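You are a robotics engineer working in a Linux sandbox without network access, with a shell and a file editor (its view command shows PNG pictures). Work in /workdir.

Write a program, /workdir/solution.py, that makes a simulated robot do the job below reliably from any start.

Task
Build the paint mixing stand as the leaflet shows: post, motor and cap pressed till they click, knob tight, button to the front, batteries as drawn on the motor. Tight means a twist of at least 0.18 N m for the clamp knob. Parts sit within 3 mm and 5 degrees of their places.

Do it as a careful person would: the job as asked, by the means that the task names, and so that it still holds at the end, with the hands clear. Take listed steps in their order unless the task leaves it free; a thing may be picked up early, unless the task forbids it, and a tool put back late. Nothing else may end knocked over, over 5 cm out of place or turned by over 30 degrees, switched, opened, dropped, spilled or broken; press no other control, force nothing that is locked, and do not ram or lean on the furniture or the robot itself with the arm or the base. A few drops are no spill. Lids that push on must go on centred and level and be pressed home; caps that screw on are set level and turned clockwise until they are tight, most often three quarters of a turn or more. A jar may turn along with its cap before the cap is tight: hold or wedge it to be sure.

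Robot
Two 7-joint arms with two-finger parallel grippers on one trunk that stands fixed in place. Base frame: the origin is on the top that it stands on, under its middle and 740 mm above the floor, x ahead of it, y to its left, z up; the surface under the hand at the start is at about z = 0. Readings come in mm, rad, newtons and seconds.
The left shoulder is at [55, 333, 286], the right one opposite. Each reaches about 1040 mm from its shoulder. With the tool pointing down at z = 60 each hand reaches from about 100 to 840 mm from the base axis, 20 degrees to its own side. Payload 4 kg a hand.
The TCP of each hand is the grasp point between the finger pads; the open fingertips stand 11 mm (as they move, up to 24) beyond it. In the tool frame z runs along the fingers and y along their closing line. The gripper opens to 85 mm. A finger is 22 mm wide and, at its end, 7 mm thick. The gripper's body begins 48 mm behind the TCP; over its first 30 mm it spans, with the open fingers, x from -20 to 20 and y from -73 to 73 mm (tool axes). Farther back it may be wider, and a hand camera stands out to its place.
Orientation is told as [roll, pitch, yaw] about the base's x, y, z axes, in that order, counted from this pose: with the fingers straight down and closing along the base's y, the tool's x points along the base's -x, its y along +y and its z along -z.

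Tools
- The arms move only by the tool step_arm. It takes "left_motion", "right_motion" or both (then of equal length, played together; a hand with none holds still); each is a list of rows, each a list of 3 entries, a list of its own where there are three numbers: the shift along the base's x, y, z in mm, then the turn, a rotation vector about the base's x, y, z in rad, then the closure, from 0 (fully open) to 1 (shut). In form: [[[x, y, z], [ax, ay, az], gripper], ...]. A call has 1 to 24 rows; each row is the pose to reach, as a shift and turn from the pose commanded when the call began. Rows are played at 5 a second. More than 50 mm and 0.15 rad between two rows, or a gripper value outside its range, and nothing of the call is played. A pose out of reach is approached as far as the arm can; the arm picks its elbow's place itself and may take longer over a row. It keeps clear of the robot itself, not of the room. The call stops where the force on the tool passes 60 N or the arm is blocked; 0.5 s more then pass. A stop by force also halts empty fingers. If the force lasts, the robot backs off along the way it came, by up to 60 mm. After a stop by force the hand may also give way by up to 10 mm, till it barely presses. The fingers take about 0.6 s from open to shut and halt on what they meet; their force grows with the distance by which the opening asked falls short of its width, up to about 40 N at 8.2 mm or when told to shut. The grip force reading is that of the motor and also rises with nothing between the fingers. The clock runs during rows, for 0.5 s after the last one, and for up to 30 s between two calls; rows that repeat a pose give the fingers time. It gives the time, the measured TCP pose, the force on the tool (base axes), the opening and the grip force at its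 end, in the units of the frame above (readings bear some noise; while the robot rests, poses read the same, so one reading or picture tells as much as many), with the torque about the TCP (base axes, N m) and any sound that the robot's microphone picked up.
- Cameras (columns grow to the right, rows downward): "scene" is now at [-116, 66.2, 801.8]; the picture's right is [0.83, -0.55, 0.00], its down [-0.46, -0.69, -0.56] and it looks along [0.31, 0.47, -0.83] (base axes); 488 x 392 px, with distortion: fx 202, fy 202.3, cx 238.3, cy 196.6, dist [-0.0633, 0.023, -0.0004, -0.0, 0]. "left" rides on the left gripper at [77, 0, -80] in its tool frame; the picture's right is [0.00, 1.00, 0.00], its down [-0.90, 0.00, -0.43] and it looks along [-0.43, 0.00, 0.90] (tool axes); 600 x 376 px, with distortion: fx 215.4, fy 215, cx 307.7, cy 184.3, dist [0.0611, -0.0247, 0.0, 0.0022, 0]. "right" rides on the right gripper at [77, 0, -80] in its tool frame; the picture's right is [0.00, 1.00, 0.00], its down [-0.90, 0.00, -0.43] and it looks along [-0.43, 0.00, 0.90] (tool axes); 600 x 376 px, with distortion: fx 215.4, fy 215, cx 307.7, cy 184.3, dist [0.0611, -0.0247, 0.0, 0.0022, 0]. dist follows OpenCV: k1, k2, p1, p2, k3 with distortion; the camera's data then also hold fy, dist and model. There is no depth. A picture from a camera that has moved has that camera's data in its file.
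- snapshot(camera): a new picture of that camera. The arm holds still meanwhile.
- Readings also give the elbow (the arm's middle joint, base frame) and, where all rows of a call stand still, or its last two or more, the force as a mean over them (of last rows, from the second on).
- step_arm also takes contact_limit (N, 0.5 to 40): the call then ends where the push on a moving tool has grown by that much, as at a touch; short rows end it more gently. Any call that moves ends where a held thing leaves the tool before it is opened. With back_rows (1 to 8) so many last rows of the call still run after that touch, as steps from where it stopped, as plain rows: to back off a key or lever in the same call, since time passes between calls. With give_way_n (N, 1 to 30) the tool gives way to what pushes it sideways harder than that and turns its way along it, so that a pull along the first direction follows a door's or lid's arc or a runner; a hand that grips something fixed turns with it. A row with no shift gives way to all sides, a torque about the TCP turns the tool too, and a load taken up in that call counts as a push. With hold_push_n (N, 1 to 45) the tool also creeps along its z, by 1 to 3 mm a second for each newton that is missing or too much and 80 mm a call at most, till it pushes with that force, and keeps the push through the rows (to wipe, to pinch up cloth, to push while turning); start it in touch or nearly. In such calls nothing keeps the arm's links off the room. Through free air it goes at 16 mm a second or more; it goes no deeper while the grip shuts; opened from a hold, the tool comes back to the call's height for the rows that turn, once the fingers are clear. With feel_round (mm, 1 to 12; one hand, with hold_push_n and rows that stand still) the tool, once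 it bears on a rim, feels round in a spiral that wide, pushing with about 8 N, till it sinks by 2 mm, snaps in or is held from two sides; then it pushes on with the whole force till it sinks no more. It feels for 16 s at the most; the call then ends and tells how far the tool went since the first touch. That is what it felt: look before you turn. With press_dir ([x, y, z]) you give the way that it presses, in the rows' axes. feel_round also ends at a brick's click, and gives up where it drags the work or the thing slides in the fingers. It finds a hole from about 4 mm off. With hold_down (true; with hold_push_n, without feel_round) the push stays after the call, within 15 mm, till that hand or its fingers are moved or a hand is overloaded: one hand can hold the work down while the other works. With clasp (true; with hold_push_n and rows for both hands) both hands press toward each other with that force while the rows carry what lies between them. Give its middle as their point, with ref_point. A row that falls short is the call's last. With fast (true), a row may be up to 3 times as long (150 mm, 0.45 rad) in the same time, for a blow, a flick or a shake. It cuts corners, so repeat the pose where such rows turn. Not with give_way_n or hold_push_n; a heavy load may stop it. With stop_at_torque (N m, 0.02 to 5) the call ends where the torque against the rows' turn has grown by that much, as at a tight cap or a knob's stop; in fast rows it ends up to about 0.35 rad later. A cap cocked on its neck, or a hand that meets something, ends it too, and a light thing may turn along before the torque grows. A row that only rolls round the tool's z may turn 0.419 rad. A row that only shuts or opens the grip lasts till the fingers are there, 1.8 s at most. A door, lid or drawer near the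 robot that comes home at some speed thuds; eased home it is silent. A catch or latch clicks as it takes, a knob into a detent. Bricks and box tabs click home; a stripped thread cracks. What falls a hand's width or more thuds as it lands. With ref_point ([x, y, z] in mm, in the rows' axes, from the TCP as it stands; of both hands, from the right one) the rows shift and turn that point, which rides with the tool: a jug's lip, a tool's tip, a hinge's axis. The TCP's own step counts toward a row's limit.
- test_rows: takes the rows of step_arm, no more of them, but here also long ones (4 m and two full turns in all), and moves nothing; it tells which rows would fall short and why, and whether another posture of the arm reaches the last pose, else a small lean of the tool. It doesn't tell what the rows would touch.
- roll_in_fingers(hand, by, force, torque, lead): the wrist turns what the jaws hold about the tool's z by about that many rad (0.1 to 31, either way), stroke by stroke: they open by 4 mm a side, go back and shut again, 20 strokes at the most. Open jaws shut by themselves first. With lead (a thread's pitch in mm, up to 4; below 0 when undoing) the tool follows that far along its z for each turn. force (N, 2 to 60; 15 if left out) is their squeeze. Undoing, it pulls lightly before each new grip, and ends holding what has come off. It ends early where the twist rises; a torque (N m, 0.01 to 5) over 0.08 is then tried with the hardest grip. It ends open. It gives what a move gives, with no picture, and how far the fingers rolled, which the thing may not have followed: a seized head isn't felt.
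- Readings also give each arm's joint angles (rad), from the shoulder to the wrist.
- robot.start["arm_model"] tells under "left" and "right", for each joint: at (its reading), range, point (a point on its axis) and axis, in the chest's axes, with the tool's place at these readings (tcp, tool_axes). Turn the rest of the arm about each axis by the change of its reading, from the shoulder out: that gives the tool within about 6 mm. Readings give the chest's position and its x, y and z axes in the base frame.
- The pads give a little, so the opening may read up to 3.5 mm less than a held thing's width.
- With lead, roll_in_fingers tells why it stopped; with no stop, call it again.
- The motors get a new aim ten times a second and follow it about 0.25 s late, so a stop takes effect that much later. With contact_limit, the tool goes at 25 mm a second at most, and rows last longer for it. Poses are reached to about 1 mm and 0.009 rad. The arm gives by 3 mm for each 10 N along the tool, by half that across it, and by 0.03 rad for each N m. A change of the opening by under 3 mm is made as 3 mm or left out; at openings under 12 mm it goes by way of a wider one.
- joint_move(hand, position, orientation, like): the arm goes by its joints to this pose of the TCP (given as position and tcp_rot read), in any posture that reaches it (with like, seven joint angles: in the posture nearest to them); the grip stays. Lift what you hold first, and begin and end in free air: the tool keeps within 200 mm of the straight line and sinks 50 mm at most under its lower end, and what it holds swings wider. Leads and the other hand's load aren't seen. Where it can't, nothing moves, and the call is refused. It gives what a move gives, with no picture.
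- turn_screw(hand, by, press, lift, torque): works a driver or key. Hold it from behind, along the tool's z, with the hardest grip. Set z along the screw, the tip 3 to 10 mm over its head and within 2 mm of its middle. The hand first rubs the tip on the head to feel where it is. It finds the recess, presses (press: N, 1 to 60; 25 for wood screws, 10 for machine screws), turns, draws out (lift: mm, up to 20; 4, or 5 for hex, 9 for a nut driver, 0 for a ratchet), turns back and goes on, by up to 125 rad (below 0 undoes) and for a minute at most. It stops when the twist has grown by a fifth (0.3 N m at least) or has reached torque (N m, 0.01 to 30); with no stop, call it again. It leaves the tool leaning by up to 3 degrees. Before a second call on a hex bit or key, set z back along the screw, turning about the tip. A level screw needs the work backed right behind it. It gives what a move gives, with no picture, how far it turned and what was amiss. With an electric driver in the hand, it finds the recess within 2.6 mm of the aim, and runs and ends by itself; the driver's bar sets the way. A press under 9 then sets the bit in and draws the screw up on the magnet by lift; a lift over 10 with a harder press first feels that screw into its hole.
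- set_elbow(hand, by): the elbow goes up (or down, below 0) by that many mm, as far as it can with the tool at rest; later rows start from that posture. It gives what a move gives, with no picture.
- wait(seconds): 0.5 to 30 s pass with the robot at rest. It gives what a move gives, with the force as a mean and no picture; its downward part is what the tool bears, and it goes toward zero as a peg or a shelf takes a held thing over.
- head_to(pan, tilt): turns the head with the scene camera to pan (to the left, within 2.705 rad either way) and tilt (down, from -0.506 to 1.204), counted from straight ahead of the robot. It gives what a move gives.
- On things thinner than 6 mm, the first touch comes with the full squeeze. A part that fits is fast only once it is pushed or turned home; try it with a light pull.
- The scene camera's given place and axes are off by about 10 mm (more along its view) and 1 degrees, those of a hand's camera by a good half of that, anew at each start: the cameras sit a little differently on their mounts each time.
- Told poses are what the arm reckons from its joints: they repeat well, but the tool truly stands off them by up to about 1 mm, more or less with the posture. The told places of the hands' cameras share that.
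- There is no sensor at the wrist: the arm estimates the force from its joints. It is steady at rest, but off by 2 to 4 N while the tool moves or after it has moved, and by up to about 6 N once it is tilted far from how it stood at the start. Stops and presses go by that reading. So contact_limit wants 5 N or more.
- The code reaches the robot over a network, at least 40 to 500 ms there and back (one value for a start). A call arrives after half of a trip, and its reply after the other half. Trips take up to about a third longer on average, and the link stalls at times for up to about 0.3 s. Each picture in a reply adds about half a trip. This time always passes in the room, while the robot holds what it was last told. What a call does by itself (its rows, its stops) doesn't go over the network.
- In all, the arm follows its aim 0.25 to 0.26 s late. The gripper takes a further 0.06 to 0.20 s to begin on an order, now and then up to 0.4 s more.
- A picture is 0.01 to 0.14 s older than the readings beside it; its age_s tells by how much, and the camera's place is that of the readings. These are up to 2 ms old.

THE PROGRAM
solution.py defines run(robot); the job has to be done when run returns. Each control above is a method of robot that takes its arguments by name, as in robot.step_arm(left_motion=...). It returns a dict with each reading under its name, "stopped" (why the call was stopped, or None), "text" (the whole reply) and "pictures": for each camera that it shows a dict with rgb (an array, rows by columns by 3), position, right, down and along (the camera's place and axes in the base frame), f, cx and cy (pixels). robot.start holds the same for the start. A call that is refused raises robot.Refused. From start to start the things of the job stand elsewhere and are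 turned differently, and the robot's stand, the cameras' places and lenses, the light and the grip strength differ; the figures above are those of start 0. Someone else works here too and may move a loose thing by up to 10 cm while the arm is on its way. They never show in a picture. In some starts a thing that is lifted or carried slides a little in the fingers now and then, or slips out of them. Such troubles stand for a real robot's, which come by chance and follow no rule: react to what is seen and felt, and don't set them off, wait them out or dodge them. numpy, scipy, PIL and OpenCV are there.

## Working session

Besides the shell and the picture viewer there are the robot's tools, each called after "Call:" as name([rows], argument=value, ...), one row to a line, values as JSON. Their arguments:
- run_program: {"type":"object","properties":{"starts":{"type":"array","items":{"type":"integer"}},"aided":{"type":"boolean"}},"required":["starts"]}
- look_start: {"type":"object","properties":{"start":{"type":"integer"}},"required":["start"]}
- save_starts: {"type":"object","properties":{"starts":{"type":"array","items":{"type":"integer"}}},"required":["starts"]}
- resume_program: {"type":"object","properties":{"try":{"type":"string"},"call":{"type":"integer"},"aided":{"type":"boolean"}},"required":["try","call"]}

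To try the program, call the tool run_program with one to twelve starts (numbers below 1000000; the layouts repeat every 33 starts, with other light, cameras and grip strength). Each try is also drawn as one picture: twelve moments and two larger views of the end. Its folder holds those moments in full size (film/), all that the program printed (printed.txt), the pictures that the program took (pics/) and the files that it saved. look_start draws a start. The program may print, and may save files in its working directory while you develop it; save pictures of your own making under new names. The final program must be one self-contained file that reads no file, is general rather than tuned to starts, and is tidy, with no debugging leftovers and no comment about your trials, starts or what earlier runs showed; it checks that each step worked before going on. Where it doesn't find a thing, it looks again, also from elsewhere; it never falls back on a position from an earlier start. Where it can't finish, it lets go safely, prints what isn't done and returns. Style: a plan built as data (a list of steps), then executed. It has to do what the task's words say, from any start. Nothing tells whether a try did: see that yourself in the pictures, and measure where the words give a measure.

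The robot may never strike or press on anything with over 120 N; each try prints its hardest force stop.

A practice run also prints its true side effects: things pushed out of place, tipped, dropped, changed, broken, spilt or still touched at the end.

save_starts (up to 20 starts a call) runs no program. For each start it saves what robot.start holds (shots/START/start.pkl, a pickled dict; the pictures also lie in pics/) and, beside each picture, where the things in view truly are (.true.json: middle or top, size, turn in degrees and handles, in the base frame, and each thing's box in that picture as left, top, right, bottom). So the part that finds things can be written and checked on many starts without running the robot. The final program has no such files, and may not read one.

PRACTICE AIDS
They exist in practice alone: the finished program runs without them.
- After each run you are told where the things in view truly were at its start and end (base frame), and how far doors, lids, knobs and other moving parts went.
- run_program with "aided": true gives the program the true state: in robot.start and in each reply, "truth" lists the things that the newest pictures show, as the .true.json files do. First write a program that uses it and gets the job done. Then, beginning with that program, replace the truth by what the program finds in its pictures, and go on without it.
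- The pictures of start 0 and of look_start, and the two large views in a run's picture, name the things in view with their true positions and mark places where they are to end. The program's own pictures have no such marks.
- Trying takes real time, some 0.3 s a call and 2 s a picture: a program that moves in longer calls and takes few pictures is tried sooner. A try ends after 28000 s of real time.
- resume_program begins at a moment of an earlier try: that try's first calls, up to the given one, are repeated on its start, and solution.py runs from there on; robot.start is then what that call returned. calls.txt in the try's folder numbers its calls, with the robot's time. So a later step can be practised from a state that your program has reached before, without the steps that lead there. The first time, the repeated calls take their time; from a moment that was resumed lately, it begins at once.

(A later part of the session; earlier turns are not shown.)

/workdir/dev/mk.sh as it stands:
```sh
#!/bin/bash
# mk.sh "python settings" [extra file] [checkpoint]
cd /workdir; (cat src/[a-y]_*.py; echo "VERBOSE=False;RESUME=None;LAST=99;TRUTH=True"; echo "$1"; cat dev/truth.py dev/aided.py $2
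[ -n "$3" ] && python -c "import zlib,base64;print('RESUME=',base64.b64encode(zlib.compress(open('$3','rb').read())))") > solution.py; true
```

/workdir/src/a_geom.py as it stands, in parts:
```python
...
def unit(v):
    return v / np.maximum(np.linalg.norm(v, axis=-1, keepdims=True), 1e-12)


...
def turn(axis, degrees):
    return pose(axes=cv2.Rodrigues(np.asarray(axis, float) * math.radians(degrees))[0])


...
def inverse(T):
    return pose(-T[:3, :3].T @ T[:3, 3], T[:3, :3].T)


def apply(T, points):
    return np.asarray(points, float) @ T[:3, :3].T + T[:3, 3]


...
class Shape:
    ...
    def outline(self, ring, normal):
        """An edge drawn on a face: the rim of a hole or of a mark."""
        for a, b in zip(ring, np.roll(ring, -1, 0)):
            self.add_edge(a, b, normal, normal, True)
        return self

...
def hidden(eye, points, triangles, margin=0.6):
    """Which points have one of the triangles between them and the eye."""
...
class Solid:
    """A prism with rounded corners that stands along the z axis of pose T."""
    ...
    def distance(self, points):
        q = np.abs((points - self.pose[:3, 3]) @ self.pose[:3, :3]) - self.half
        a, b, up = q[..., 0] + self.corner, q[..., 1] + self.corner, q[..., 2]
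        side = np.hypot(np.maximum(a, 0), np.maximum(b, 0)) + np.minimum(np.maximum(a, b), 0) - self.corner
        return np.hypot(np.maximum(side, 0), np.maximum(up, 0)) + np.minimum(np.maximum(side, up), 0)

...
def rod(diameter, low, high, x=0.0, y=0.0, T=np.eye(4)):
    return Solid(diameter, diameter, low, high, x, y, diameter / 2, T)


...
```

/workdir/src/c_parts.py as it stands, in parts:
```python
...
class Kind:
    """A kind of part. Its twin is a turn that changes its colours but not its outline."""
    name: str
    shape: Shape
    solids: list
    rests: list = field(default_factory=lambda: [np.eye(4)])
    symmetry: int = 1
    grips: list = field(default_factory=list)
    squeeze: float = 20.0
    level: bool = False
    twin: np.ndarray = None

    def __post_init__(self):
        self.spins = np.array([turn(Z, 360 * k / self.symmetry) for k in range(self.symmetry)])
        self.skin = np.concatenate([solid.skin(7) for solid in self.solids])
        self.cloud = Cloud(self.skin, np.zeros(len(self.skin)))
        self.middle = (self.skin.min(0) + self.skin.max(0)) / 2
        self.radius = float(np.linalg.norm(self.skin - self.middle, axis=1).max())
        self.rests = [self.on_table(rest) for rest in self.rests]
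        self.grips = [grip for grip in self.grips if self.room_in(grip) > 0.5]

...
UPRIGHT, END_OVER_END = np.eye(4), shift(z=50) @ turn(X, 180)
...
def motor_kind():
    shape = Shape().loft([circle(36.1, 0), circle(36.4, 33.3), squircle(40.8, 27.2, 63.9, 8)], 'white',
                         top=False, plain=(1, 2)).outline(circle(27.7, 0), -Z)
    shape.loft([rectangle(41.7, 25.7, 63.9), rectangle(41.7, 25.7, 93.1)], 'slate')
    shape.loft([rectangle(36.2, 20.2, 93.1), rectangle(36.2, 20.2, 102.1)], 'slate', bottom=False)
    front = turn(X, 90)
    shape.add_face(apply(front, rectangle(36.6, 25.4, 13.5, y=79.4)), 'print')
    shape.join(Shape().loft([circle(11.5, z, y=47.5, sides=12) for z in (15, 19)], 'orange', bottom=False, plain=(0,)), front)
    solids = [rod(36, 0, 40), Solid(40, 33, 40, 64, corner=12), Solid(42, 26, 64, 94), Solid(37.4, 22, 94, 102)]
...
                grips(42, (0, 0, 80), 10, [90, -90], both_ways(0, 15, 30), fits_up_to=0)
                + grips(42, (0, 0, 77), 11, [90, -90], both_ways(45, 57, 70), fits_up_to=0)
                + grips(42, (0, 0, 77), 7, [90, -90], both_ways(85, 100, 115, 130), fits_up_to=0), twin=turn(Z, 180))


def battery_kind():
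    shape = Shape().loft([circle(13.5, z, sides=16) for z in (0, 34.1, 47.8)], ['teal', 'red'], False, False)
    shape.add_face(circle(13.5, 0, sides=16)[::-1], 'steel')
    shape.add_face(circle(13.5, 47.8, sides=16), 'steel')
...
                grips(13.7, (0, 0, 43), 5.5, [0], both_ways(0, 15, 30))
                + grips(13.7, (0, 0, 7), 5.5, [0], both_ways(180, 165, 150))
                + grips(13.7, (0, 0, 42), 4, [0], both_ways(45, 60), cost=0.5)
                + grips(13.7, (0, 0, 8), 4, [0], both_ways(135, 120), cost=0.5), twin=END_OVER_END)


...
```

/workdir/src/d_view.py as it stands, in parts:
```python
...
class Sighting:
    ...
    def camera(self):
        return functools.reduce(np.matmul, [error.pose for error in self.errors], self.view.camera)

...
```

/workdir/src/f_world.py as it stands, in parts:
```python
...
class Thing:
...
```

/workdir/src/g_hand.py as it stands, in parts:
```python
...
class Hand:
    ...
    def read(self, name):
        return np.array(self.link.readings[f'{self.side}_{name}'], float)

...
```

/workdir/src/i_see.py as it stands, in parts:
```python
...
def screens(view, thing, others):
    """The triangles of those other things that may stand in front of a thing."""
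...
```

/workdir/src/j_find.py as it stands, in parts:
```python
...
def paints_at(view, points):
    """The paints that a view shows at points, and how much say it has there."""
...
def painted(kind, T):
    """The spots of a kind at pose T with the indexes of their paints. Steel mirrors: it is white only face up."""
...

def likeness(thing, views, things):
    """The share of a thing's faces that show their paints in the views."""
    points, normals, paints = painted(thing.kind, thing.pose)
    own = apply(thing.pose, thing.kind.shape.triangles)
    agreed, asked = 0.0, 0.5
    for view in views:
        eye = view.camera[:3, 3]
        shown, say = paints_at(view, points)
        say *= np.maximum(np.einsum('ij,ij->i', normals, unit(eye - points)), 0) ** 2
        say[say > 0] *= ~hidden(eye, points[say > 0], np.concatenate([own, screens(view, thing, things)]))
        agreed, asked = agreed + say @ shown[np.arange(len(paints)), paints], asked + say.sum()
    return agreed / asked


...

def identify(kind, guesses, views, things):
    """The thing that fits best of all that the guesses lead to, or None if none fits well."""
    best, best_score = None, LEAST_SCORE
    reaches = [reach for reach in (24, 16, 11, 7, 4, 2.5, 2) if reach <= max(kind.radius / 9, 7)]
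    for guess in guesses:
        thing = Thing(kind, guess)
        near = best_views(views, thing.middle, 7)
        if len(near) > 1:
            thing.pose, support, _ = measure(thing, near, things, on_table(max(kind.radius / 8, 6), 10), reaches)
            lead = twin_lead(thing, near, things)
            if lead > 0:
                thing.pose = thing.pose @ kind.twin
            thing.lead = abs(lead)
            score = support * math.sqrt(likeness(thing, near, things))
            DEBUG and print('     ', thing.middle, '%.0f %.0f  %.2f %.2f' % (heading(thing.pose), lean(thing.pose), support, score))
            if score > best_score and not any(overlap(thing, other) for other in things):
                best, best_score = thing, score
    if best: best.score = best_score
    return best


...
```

```bash
cd /workdir && python - <<'E'
s=open('src/c_parts.py').read()
s=s.replace("""    twin: np.ndarray = None
""","""    twin: np.ndarray = None
    telltale: Solid = None
""")
s=s.replace("Its twin is a turn that changes its colours but not its outline.","Its twin is a turn that keeps its outline but changes the colour in its telltale.")
s=s.replace("fits_up_to=0), twin=turn(Z, 180))","fits_up_to=0),\n                twin=turn(Z, 180), telltale=Solid(30, 2, 69, 90, y=13))")
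s=s.replace("cost=0.5), twin=END_OVER_END)","cost=0.5),\n                twin=END_OVER_END, telltale=rod(15, 36, 45))")
open('src/c_parts.py','w').write(s)
s=open('src/j_find.py').read()
old=s[s.index("def likeness("):s.index("def identify(")]
new='''def agreement(thing, views, things, region=None):
    """How much of a thing's faces, or of those in a region, the views show: in their own paints, and in all."""
    points, normals, paints = painted(thing.kind, thing.pose)
    wanted = region is None or region.distance(apply(inverse(thing.pose), points)) < 0
    own = apply(thing.pose, thing.kind.shape.triangles)
    agreed = asked = 0.0
    for view in views:
        eye = view.camera[:3, 3]
        shown, say = paints_at(view, points)
        say *= wanted * np.maximum(np.einsum('ij,ij->i', normals, unit(eye - points)), 0) ** 2
        say[say > 0] *= ~hidden(eye, points[say > 0], np.concatenate([own, screens(view, thing, things)]))
        agreed, asked = agreed + say @ shown[np.arange(len(paints)), paints], asked + say.sum()
    return agreed, asked


def likeness(thing, views, things):
    agreed, asked = agreement(thing, views, things)
    return agreed / (asked + 0.5)


def twin_lead(thing, views, things):
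    """How much more the views look like a thing's twin than like the thing, from -0.5 to 0.5."""
    if thing.kind.twin is None:
        return 0.0
    others = [other for other in things if other is not thing]
    (own, here), (twin, there) = (agreement(Thing(thing.kind, T), views, others, thing.kind.telltale)
                                  for T in (thing.pose, thing.pose @ thing.kind.twin))
    return ((twin - 0.45 * there) - (own - 0.45 * here)) / (here + there + 2)


'''
s=s.replace(old,new)
open('src/j_find.py','w').write(s)
E
python dev/k5.py "['016_start%d'%i for i in range(6)]+['014_start22','014_start26']" > /tmp/a.txt & python dev/k5.py "['016_start%d'%i for i in range(6,12)]+['014_start13']" > /tmp/b.txt; wait; cat /tmp/a.txt /tmp/b.txt | awk -F'|' '{print substr($1,1,8),$5,$11,$12,$13}'
```

```text
start0 b  moto 0.77 0.5/0 L0.51   batt 0.74 0.9/6 L0.37   batt 0.57 0.5/6 L0.37   [] 19s
start1 b  moto 0.61 2.3/0 L0.49   batt 0.66 1.4/6 L0.37   batt 0.55 2.5/1 L0.39   [] 21s
start2 b  moto 0.75 2.4/0 L0.50   batt 0.63 1.6/7 L0.38   batt 0.54 2.3/2 L0.37   [] 20s
start3 b  moto 0.73 0.8/0 L0.50   batt 0.72 0.7/4 L0.38   batt 0.58 0.4/2 L0.37   [] 20s
start4 b  moto 0.65 1.4/0 L0.33   batt 0.74 1.0/7 L0.40   batt 0.57 1.2/0 L0.37   [] 21s
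start5 b  moto 0.62 1.6/1 L0.42   batt 0.68 1.3/7 L0.40   batt 0.56 0.8/7 L0.36   [] 20s
start22   moto 0.62 0.9/0 L0.20   batt 0.66 0.4/1 L0.36   batt 0.60 0.7/0 L0.39   [] 20s
start26   moto 0.62 2.2/0 L0.30   batt 0.63 1.3/7 L0.36   batt 0.56 2.4/2 L0.38   [] 19s
start6 b  moto 0.70 1.0/0 L0.51   batt 0.70 0.9/1 L0.38   batt 0.55 1.4/3 L0.38   [] 19s
start7 b  moto 0.70 1.7/0 L0.51   batt 0.73 1.0/0 L0.39   batt 0.67 1.4/3 L0.39   [] 20s
start8 b  moto 0.74 1.3/0 L0.48   batt 0.68 0.5/5 L0.40   batt 0.57 0.5/1 L0.38   [] 20s
start9 b  moto 0.64 1.8/0 L0.50   batt 0.68 0.9/6 L0.38   batt 0.57 1.9/1 L0.38   [] 21s
start10   moto 0.57 1.1/0 L0.50   batt 0.59 0.6/2 L0.32   batt 0.53 0.6/3 L0.37   [] 19s
start11   moto 0.63 1.6/0 L0.40   batt 0.64 0.8/6 L0.39   batt 0.61 0.6/3 L0.37   [] 20s
start13   moto 0.59 0.9/0 L0.41   batt 0.69 1.1/3 L0.40   batt 0.52 0.7/0 L0.35   [] 19s
```

```bash
cd /workdir; wc -l src/*.py dev/*.py dev/mk.sh; cat src/a_geom.py src/b_body.py src/c_parts.py
```

```text
   245 src/a_geom.py
    56 src/b_body.py
   176 src/c_parts.py
   201 src/d_view.py
    94 src/e_kin.py
    93 src/f_world.py
   112 src/g_hand.py
   272 src/h_plan.py
    74 src/i_see.py
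   257 src/j_find.py
   237 src/y_job.py
    55 dev/aided.py
   100 dev/ba.py
    20 dev/c1.py
     4 dev/c2.py
    20 dev/c3.py
    34 dev/c4.py
    17 dev/cov.py
    16 dev/e1.py
    39 dev/e2.py
    36 dev/e3.py
    48 dev/e4.py
    14 dev/e5.py
    23 dev/e6.py
    21 dev/ehead.py
    19 dev/emodels.py
    20 dev/f1.py
    25 dev/f2.py
    15 dev/f3.py
    35 dev/fake.py
    17 dev/g1.py
    16 dev/g2.py
   108 dev/joint.py
     9 dev/k1.py
    31 dev/k2.py
    20 dev/k3.py
    14 dev/k4.py
    24 dev/k5.py
    12 dev/k6.py
    15 dev/k7.py
    15 dev/lay.py
    15 dev/list.py
    25 dev/maps.py
    13 dev/mont.py
    66 dev/off.py
    20 dev/ortho.py
    14 dev/p1.py
    21 dev/p2.py
     9 dev/p3.py
     9 dev/p4.py
    16 dev/sh.py
    11 dev/t1.py
    14 dev/t2.py
    25 dev/truth.py
    12 dev/w1.py
     1 dev/x0.py
    25 dev/x1.py
    36 dev/xlib.py
    51 dev/xlib2.py
     4 dev/mk.sh
  3046 total
import contextlib
import functools
import itertools
import math
from dataclasses import dataclass, field

import cv2
import numpy as np
from scipy import ndimage
from scipy.spatial import cKDTree
from scipy.spatial.transform import Rotation

# ----------------------------------------------------------------------------
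# Poses: 4 x 4 matrices, millimetres
# ----------------------------------------------------------------------------

X, Y, Z = np.eye(3)
TOOL_DOWN = np.diag([-1.0, 1.0, -1.0])


def unit(v):
    return v / np.maximum(np.linalg.norm(v, axis=-1, keepdims=True), 1e-12)


def pose(position=(0, 0, 0), axes=None):
    T = np.eye(4)
    T[:3, 3] = position
    if axes is not None:
        T[:3, :3] = axes
    return T


def shift(x=0.0, y=0.0, z=0.0):
    return pose((x, y, z))


def turn(axis, degrees):
    return pose(axes=cv2.Rodrigues(np.asarray(axis, float) * math.radians(degrees))[0])


def nudge(v):
    """The pose of a shift v[:3] and a rotation vector v[3:]."""
    return pose(v[:3], cv2.Rodrigues(np.asarray(v[3:], float))[0])


def inverse(T):
    return pose(-T[:3, :3].T @ T[:3, 3], T[:3, :3].T)


def apply(T, points):
    return np.asarray(points, float) @ T[:3, :3].T + T[:3, 3]


def rotation_between(A, B):
    """The rotation vector, in base axes, that turns pose A into pose B."""
    return Rotation.from_matrix(B[:3, :3] @ A[:3, :3].T).as_rotvec()


def gap(A, B):
    """How far two poses are apart: (mm, degrees)."""
    return (float(np.linalg.norm(A[:3, 3] - B[:3, 3])),
            math.degrees(np.linalg.norm(rotation_between(A, B))))


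def blend(A, B, t):
    return pose(A[:3, 3] + t * (B[:3, 3] - A[:3, 3]),
                cv2.Rodrigues(rotation_between(A, B) * t)[0] @ A[:3, :3])


def heading(T):
    return math.degrees(math.atan2(T[1, 0], T[0, 0]))


def lean(T):
    """Degrees between a pose's z axis and the vertical."""
    return math.degrees(math.acos(np.clip(T[2, 2], -1, 1)))


# ----------------------------------------------------------------------------
# Shapes: solids lofted through rings of points
# ----------------------------------------------------------------------------

def rectangle(sx, sy, z, x=0.0, y=0.0):
    return np.array([[x + a * sx / 2, y + b * sy / 2, z] for a, b in ((1, -1), (1, 1), (-1, 1), (-1, -1))])


def circle(diameter, z, x=0.0, y=0.0, sides=24):
    a = np.arange(sides) * 2 * math.pi / sides
    r = diameter / 2 * (2 / (1 + math.cos(math.pi / sides)) if sides > 8 else 1)
    return np.c_[x + r * np.cos(a), y + r * np.sin(a), np.full(sides, float(z))]


def squircle(sx, sy, z, power, sides=24):
    a = np.arange(sides) * 2 * math.pi / sides
    xy = np.c_[np.cos(a), np.sin(a)]
    return np.c_[np.sign(xy) * np.abs(xy) ** (2 / power) * [sx / 2, sy / 2], np.full(sides, float(z))]


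def slab(sx, sy, low, high, radius):
    """The rings of a box whose upper and lower edges are rounded."""
    arc = [(radius * (1 - math.cos(a)), radius * (1 - math.sin(a))) for a in np.radians([0, 30, 60, 90])]
    return ([rectangle(sx - 2 * inset, sy - 2 * inset, low + drop) for inset, drop in arc[::-1]]
            + [rectangle(sx - 2 * inset, sy - 2 * inset, high - drop) for inset, drop in arc])


class Shape:
    """Triangles with colours (to tell what hides what) and edges (to be matched to pictures)."""

    def __init__(self):
        self.triangles = np.zeros((0, 3, 3))
        self.colours = []
        self.ends = np.zeros((0, 2, 3))
        self.normals = np.zeros((0, 2, 3))
        self.sharp = np.zeros(0, bool)

    def add_edge(self, a, b, n1, n2, sharp):
        self.ends = np.concatenate([self.ends, [[a, b]]])
        self.normals = np.concatenate([self.normals, [[n1, n2]]])
        self.sharp = np.append(self.sharp, sharp)

    def add_face(self, corners, colour):
        fan = [[corners[0], corners[k], corners[k + 1]] for k in range(1, len(corners) - 1)]
        self.triangles = np.concatenate([self.triangles, fan])
        self.colours += [colour] * len(fan)

    def loft(self, rings, colour, bottom=True, top=True, plain=()):
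        """Joins rings that run anticlockwise, outside first from the bottom up.

        The colour is one name or one for each band. Rings listed in plain carry no edges."""
        n, bands = len(rings[0]), len(rings) - 1
        colours = [colour] * bands if isinstance(colour, str) else colour
        normals = []
        for low, high, paint in zip(rings, rings[1:], colours):
            low2, high2 = np.roll(low, -1, 0), np.roll(high, -1, 0)
            normals.append(unit(np.cross(high2 - low, high - low2)))
            for k in range(n):
                self.add_face([low[k], low2[k], high2[k], high[k]], paint)
                before, after = normals[-1][k - 1], normals[-1][k]
                if abs(high[k][2] - low[k][2]) > 1e-6:
                    self.add_edge(low[k], high[k], before, after, before @ after < 0.8)
        if bottom:
            self.add_face(rings[0][::-1], colours[0])
        if top:
            self.add_face(rings[-1], colours[-1])
        sides = [np.tile(-Z if bottom else Z, (n, 1))] + normals + [np.tile(Z, (n, 1))]
        paints = [colours[0]] + list(colours) + [colours[-1]]
        for j, ring in enumerate(rings):
            if j not in plain:
                for k in range(n):
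                    n1, n2 = sides[j][k], sides[j + 1][k]
                    self.add_edge(ring[k], ring[(k + 1) % n], n1, n2, n1 @ n2 < 0.8 or paints[j] != paints[j + 1])
        return self

    def outline(self, ring, normal):
        """An edge drawn on a face: the rim of a hole or of a mark."""
        for a, b in zip(ring, np.roll(ring, -1, 0)):
            self.add_edge(a, b, normal, normal, True)
        return self

    def join(self, other, T=np.eye(4)):
        self.triangles = np.concatenate([self.triangles, apply(T, other.triangles)])
        self.colours = self.colours + other.colours
        self.ends = np.concatenate([self.ends, apply(T, other.ends)])
        self.normals = np.concatenate([self.normals, other.normals @ T[:3, :3].T])
        self.sharp = np.concatenate([self.sharp, other.sharp])
        return self


def hidden(eye, points, triangles, margin=0.6):
    """Which points have one of the triangles between them and the eye."""
    if len(triangles) == 0 or len(points) == 0:
        return np.zeros(len(points), bool)
    corners = triangles - eye
    normal = np.cross(corners[:, 1] - corners[:, 0], corners[:, 2] - corners[:, 0])
    depth = np.einsum('ij,ij->i', normal, corners[:, 0])
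    facing = depth < -1e-9
    corners, normal, depth = corners[facing], normal[facing], depth[facing]
    rays = points - eye
    reach = np.linalg.norm(rays, axis=1, keepdims=True)
    rays = rays / reach
    inside = (rays @ normal.T) * (reach - margin) < depth
    for k in range(3):
        inside &= rays @ unit(np.cross(corners[:, k], corners[:, (k + 1) % 3])).T < 1e-7
    return inside.any(axis=1)


# ----------------------------------------------------------------------------
# Solids: plain bodies, to keep clear of
# ----------------------------------------------------------------------------

class Solid:
    """A prism with rounded corners that stands along the z axis of pose T."""

    def __init__(self, sx, sy, low, high, x=0.0, y=0.0, corner=0.0, T=np.eye(4)):
        self.pose = T @ shift(x, y, (low + high) / 2)
        self.half = np.array([sx, sy, high - low]) / 2
        self.corner = corner

    def distance(self, points):
        q = np.abs((points - self.pose[:3, 3]) @ self.pose[:3, :3]) - self.half
        a, b, up = q[..., 0] + self.corner, q[..., 1] + self.corner, q[..., 2]
        side = np.hypot(np.maximum(a, 0), np.maximum(b, 0)) + np.minimum(np.maximum(a, b), 0) - self.corner
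        return np.hypot(np.maximum(side, 0), np.maximum(up, 0)) + np.minimum(np.maximum(side, up), 0)

    def skin(self, spacing):
        """Points all over the surface."""
        lines = [np.linspace(-h, h, max(2, math.ceil(2 * h / spacing) + 1)) for h in self.half]
        grid = np.stack(np.meshgrid(*lines, indexing='ij'), -1).reshape(-1, 3)
        points = grid[(np.abs(grid) > self.half - 1e-6).any(1)]
        core = np.clip(points[:, :2], self.corner - self.half[:2], self.half[:2] - self.corner)
        out = points[:, :2] - core
        points[:, :2] = core + unit(out) * np.minimum(np.linalg.norm(out, axis=1, keepdims=True), self.corner)
        return apply(self.pose, points)


def rod(diameter, low, high, x=0.0, y=0.0, T=np.eye(4)):
    return Solid(diameter, diameter, low, high, x, y, diameter / 2, T)


def distance_to(solids, points):
    return np.min([solid.distance(points) for solid in solids], axis=0)


class Cloud:
    """Points with margins, in small groups so that groups far from everything can be skipped."""

    def __init__(self, points, margins):
        self.points, self.margins = points, margins
        _, group = np.unique(np.floor(points / 36 + 0.5), axis=0, return_inverse=True)
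        self.group = group.ravel()
        count = np.bincount(self.group)
        self.centres = np.stack([np.bincount(self.group, axis) / count for axis in points.T], 1)
        self.radii = np.zeros(len(count))
        np.maximum.at(self.radii, self.group, np.linalg.norm(points - self.centres[self.group], axis=1) + margins)

    def clearance(self, poses, distance, enough):
        """The least distance from these points, at each of the poses, to what distance() measures."""
        R, t = poses[:, :3, :3], poses[:, :3, 3]
        centres = self.centres @ R.transpose(0, 2, 1) + t[:, None]
        rough = distance(centres.reshape(-1, 3), enough + self.radii.max()).reshape(centres.shape[:2])
        least = np.minimum((rough + self.radii).min(1), enough)
        at, point = np.nonzero(((rough - self.radii < enough) & (least > -5)[:, None])[:, self.group])
        points = np.einsum('nij,nj->ni', R[at], self.points[point]) + t[at]
        np.minimum.at(least, at, distance(points, enough + self.margins.max()) - self.margins[point])
        return least
# ----------------------------------------------------------------------------
# The robot's own body
# ----------------------------------------------------------------------------

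FULL_OPENING = 85.0
WRIST_BEHIND = 309.5
LINK_RADIUS = 60.0


def fingertip(opening):
    """How far the fingertips stand beyond the TCP."""
    return math.sqrt(57.49 ** 2 - (opening / 2 - 5.7) ** 2) - 33


def finger_link(start, end, thick, wide):
    """A bar between two points of the tool's y-z plane."""
    dy, dz = np.subtract(end, start)
    T = shift(0, *start) @ turn(X, -math.degrees(math.atan2(dy, dz)))
    return Solid(wide, thick, -3, math.hypot(dy, dz) + 3, T=T)


@functools.lru_cache(maxsize=None)
def gripper(opening):
    """The gripper's solids in the tool frame: pads, links and body."""
    half, tip = opening / 2, fingertip(opening)
    swing = math.radians(33.2) - math.atan2(half - 5.7, tip + 33)
    knuckle = np.array([30.6 + 31.7 * math.cos(swing), -83.5 + 31.7 * math.sin(swing)])
    heel, spur = np.array([half + 7, tip - 44]), np.array([half + 25.5, tip - 50])
    pads, links = [], []
    for side in (1, -1):
        pads += [Solid(22, 7, tip - 37.5, tip, y=side * (half + 3.5)),
                 Solid(15, 5.5, tip - 40, tip - 7, y=side * (half + 9.75))]
        bars = [((12.7, -77), heel, 12, 39), (heel, spur, 11, 27), (spur + (0, 2), knuckle, 13, 27),
                ((30.6, -83), knuckle, 12, 14)]
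        links += [finger_link(np.multiply(a, (side, 1)), np.multiply(b, (side, 1)), *size) for a, b, *size in bars]
    body = [Solid(36, 56, -80, -48), Solid(64, 84, -99, -76, corner=25), rod(76, -200, -99),
            rod(92, -WRIST_BEHIND, -200), Solid(26, 34, -120, -80, x=-44), Solid(30, 36, -112, -82, x=81),
            Solid(40, 24, -128, -102, x=55), Solid(50, 94, -162, -140, x=60)]
    return pads, links, body


@functools.lru_cache(maxsize=None)
def gripper_cloud(opening):
    skins = [(solid.skin(spacing), margin)
             for solids, spacing, margin in zip(gripper(opening), (6, 11, 17), (0.0, 2.0, 6.0)) for solid in solids]
    return Cloud(np.concatenate([skin for skin, _ in skins]),
                 np.concatenate([np.full(len(skin), margin) for skin, margin in skins]))


HAND_SPHERES = np.array([[0, 0, -5, 55], [0, 0, -70, 75], [75, 0, -100, 32], [50, 0, -150, 58], [0, 0, -150, 45],
                         [0, 0, -205, 52], [0, 0, -260, 52]], float)

TRUNK = ([rod(100, 0, 235, 60, y) for y in (330, -330)]
         + [rod(112, 0, 60), Solid(190, 66, 60, 112, x=-38, corner=15),
            Solid(56, 44, 0, 700, T=shift(-10, 0, 100) @ turn(Y, -7)), rod(190, 730, 880, x=-100)])
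SHOULDERS = [rod(146, 235, 340, 60, y) for y in (330, -330)]
# ----------------------------------------------------------------------------
# The kit: each part in its own frame, z up from its foot, the front towards -y
# ----------------------------------------------------------------------------

@dataclass(eq=False)
class Grip:
    """Where the tool stands, in a part's frame, to hold it across a width."""
    tool: np.ndarray
    width: float
    fits: bool
    cost: float


def grips(width, point, depth, yaws, pitches, fits_up_to=180, cost=0.0):
    """Grips that reach depth past a point, from above or pitched about the closing line.

    Those pitched by fits_up_to degrees at most are good for fitting the part, the others only for moving it."""
    return [Grip(shift(*point) @ turn(Z, yaw) @ turn(Y, pitch) @ pose(axes=TOOL_DOWN)
                 @ shift(z=depth - 8 * abs(math.sin(math.radians(2 * pitch))) - fingertip(width)),
                 width, abs(pitch) <= fits_up_to, cost)
            for yaw in yaws for pitch in pitches]


def both_ways(*pitches):
    return sorted({sign * pitch for pitch in pitches for sign in (1, -1)})


@dataclass(eq=False)
class Kind:
    """A kind of part. Its twin is a turn that keeps its outline but changes the colour in its telltale."""
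    name: str
    shape: Shape
    solids: list
    rests: list = field(default_factory=lambda: [np.eye(4)])
    symmetry: int = 1
    grips: list = field(default_factory=list)
    squeeze: float = 20.0
    level: bool = False
    twin: np.ndarray = None
    telltale: Solid = None

    def __post_init__(self):
        self.spins = np.array([turn(Z, 360 * k / self.symmetry) for k in range(self.symmetry)])
        self.skin = np.concatenate([solid.skin(7) for solid in self.solids])
        self.cloud = Cloud(self.skin, np.zeros(len(self.skin)))
        self.middle = (self.skin.min(0) + self.skin.max(0)) / 2
        self.radius = float(np.linalg.norm(self.skin - self.middle, axis=1).max())
        self.rests = [self.on_table(rest) for rest in self.rests]
        self.grips = [grip for grip in self.grips if self.room_in(grip) > 0.5]

    def on_table(self, R):
        """The part turned by R, its middle over the origin and its lowest point at z = 0."""
        x, y, _ = apply(R, self.middle)
        return shift(-x, -y, -apply(R, self.shape.triangles)[..., 2].min()) @ R

    def room_in(self, grip):
        """How far the part stays from all of the gripper but its pads."""
        _, links, body = gripper(round(grip.width))
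        return distance_to(links + body, apply(inverse(grip.tool), self.skin)).min()


ROUND = 24
UPRIGHT, END_OVER_END = np.eye(4), shift(z=50) @ turn(X, 180)


def base_kind():
    shape = Shape().loft(slab(183, 109.6, 1, 17.9, 2.8), 'slate')
    shape.loft([rectangle(32.5, 32.5, 18, -60), rectangle(32.5, 32.5, 47.8, -60), rectangle(20.6, 20.6, 47.8, -60),
                rectangle(20.6, 20.6, 18.1, -60)], 'slate', bottom=False, top=False, plain=(3,))
    shape.loft([circle(61.9, 18, 40), circle(61.9, 25.8, 40), circle(53.5, 25.8, 40), circle(53.5, 18.1, 40)],
               'slate', bottom=False, top=False)
    kind = Kind('base', shape, [Solid(185, 112, 0, 18), Solid(33, 33, 18, 48, x=-60), rod(61, 18, 26, x=40)])
    kind.rests = [UPRIGHT]
    return kind


def post_kind():
    sizes = [(20, 0), (20, 105.8), (32.2, 105.8), (32.2, 109.8), (14.3, 109.8), (14.3, 121), (11, 123.2)]
    shape = Shape().loft([rectangle(side, side, z) for side, z in sizes], 'steel')
    shape.loft([circle(5.7, 123.2, sides=12), circle(5.7, 136, sides=12)], 'steel', bottom=False)
    solids = [Solid(20, 20, 0, 106), Solid(32.2, 32.2, 106, 110), Solid(14.4, 14.4, 110, 123), rod(6, 123, 136)]
    return Kind('post', shape, solids, [UPRIGHT, turn(X, 86.7)], 4,
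                grips(14.4, (0, 0, 116), 4.5, [0], [0]) + grips(14.4, (0, 0, 116), 4.5, [0], both_ways(12, 24), cost=0.4)
                + grips(20, (0, 0, 70), 12, [0], both_ways(45, 57, 70), cost=0.5)
                + grips(20, (0, 0, 78), 8.5, [0], both_ways(80, 90, 105, 120), cost=0.5))


def beaker_kind():
    shape = Shape().loft([circle(49.6, 0), circle(58.2, 78.2), circle(56, 78.2), circle(51, 35)],
                         'green', top=False, plain=(2, 3))
    shape.add_face(circle(51, 35), 'paint')
    return Kind('beaker', shape, [rod(55, 0, 40), rod(58.7, 40, 78)], [UPRIGHT], ROUND,
                grips(57.2, (0, 0, 64), 12, [0], both_ways(0, 15, 30, 45)), squeeze=2.6, level=True)


def arm_kind():
    shape = Shape().loft([rectangle(140.2, 41.2, 0), rectangle(140.2, 41.2, 14.1)], 'slate')
    shape.outline(rectangle(15.1, 15.1, 14.1, -50.5), Z)
    shape.loft([circle(27, 14.1, 49.5), circle(27, 20.3, 49.5)], 'slate', bottom=False)
    shape.outline(circle(17.5, 20.3, 49.5), Z)
    holds = [grip for x in (0, -18, 18, -36, 36, -54, 54) for grip in grips(
        41.7, (x, 0, 7), 4.3, [0, 180], both_ways(0, 15, 30, 45), 180 if -20 < x < 20 else -1, abs(x) / 40)]
    return Kind('arm', shape, [Solid(140, 41.5, 0, 14.3), rod(27, 14.3, 20.5, x=49.5)], [UPRIGHT], 1, holds)


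def knob_kind():
    shape = Shape().loft([circle(25.8, 0), circle(25.8, 3.5), circle(29.7, 3.5), circle(29.7, 16.6), circle(24, 19.4)],
                         'black', plain=(1, 4))
    return Kind('knob', shape, [rod(31, 0, 19)], [UPRIGHT], ROUND,
                grips(29.6, (0, 0, 11), 4.5, [0], both_ways(0, 15, 30, 42), fits_up_to=0))


def whisk_kind():
    shape = Shape().loft([circle(22.9, 117.9), circle(22.9, 130.3), circle(21, 131.3)], 'white')
    shape.loft([circle(5, 131.3, sides=12), circle(5, 141.5, sides=12)], 'steel', bottom=False, plain=(0,))
    shape.loft([circle(diameter, z, sides=12) for diameter, z in ((9.1, 42), (9.1, 48.5), (5, 48.5), (5, 117.9))],
               'white', top=False, plain=(2, 3))
    return Kind('whisk', shape, [rod(14, 0, 118), rod(23, 118, 131), rod(6, 131, 142)], [turn(X, 88)], ROUND,
                grips(23, (0, 0, 125), 4.5, [0], both_ways(0, 12, 24)))


def motor_kind():
    shape = Shape().loft([circle(36.1, 0), circle(36.4, 33.3), squircle(40.8, 27.2, 63.9, 8)], 'white',
                         top=False, plain=(1, 2)).outline(circle(27.7, 0), -Z)
    shape.loft([rectangle(41.7, 25.7, 63.9), rectangle(41.7, 25.7, 93.1)], 'slate')
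    shape.loft([rectangle(36.2, 20.2, 93.1), rectangle(36.2, 20.2, 102.1)], 'slate', bottom=False)
    front = turn(X, 90)
    shape.add_face(apply(front, rectangle(36.6, 25.4, 13.5, y=79.4)), 'print')
    shape.join(Shape().loft([circle(11.5, z, y=47.5, sides=12) for z in (15, 19)], 'orange', bottom=False, plain=(0,)), front)
    solids = [rod(36, 0, 40), Solid(40, 33, 40, 64, corner=12), Solid(42, 26, 64, 94), Solid(37.4, 22, 94, 102)]
    return Kind('motor', shape, solids, [UPRIGHT, turn(X, 99.2), turn(X, 93) @ turn(Z, 180)], 1,
                grips(42, (0, 0, 80), 10, [90, -90], both_ways(0, 15, 30), fits_up_to=0)
                + grips(42, (0, 0, 77), 11, [90, -90], both_ways(45, 57, 70), fits_up_to=0)
                + grips(42, (0, 0, 77), 7, [90, -90], both_ways(85, 100, 115, 130), fits_up_to=0),
                twin=turn(Z, 180), telltale=Solid(30, 2, 69, 90, y=13))


def battery_kind():
    shape = Shape().loft([circle(13.5, z, sides=16) for z in (0, 34.1, 47.8)], ['teal', 'red'], False, False)
    shape.add_face(circle(13.5, 0, sides=16)[::-1], 'steel')
    shape.add_face(circle(13.5, 47.8, sides=16), 'steel')
    return Kind('battery', shape, [rod(13.8, 0, 50)], [UPRIGHT, turn(X, 90)], ROUND,
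                grips(13.7, (0, 0, 43), 5.5, [0], both_ways(0, 15, 30))
                + grips(13.7, (0, 0, 7), 5.5, [0], both_ways(180, 165, 150))
                + grips(13.7, (0, 0, 42), 4, [0], both_ways(45, 60), cost=0.5)
                + grips(13.7, (0, 0, 8), 4, [0], both_ways(135, 120), cost=0.5),
                twin=END_OVER_END, telltale=rod(15, 36, 45))


def cap_kind():
    shape = Shape().loft([rectangle(42.1, 25.7, 0), rectangle(42.1, 25.7, 24)], 'slate')
    return Kind('cap', shape, [Solid(42, 26, 0, 24.5)], [UPRIGHT], 2,
                grips(26, (0, 0, 15), 7, [0], both_ways(0, 15, 30, 42), fits_up_to=0)
                + grips(42, (0, 0, 15), 7, [90], both_ways(0, 15, 30, 42), fits_up_to=0, cost=0.2))


def holder_kind():
    shape = Shape().loft([rectangle(140, 60, 0), rectangle(140, 60, 23.2)], 'wood')
    shape.loft([circle(28.2, 23.2, 47.1), circle(28.2, 147.5, 47.1)], 'white', bottom=False)
    return Kind('holder', shape, [Solid(140, 60, 0, 23.6), rod(28, 23.6, 148, x=47)])


def leaflet_kind():
    board = shift(y=-96.3) @ turn(X, 60)
    shape = Shape().outline(apply(board, rectangle(421.5, 305.6, 0, y=152.8)), board[:3, 2])
    shape.add_face(apply(board, rectangle(421.5, 20, 0, y=10)), 'white')
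    shape.add_face(apply(board, rectangle(421.5, 285.6, 0, y=162.8)), 'print')
    return Kind('leaflet', shape, [Solid(421, 306, -5, 0, y=153, T=board), Solid(421, 193, 0, 5),
                                   Solid(300, 150, -70, 0, y=125, T=board)])


BASE, POST, BEAKER, ARM, KNOB = base_kind(), post_kind(), beaker_kind(), arm_kind(), knob_kind()
WHISK, MOTOR, BATTERY, CAP, HOLDER = whisk_kind(), motor_kind(), battery_kind(), cap_kind(), holder_kind()
LEAFLET = leaflet_kind()

IN_HOLDER = {WHISK: [shift(47.1, 0, 30)], BATTERY: [shift(x, 0, 6) @ END_OVER_END for x in (-5, -47)]}
```

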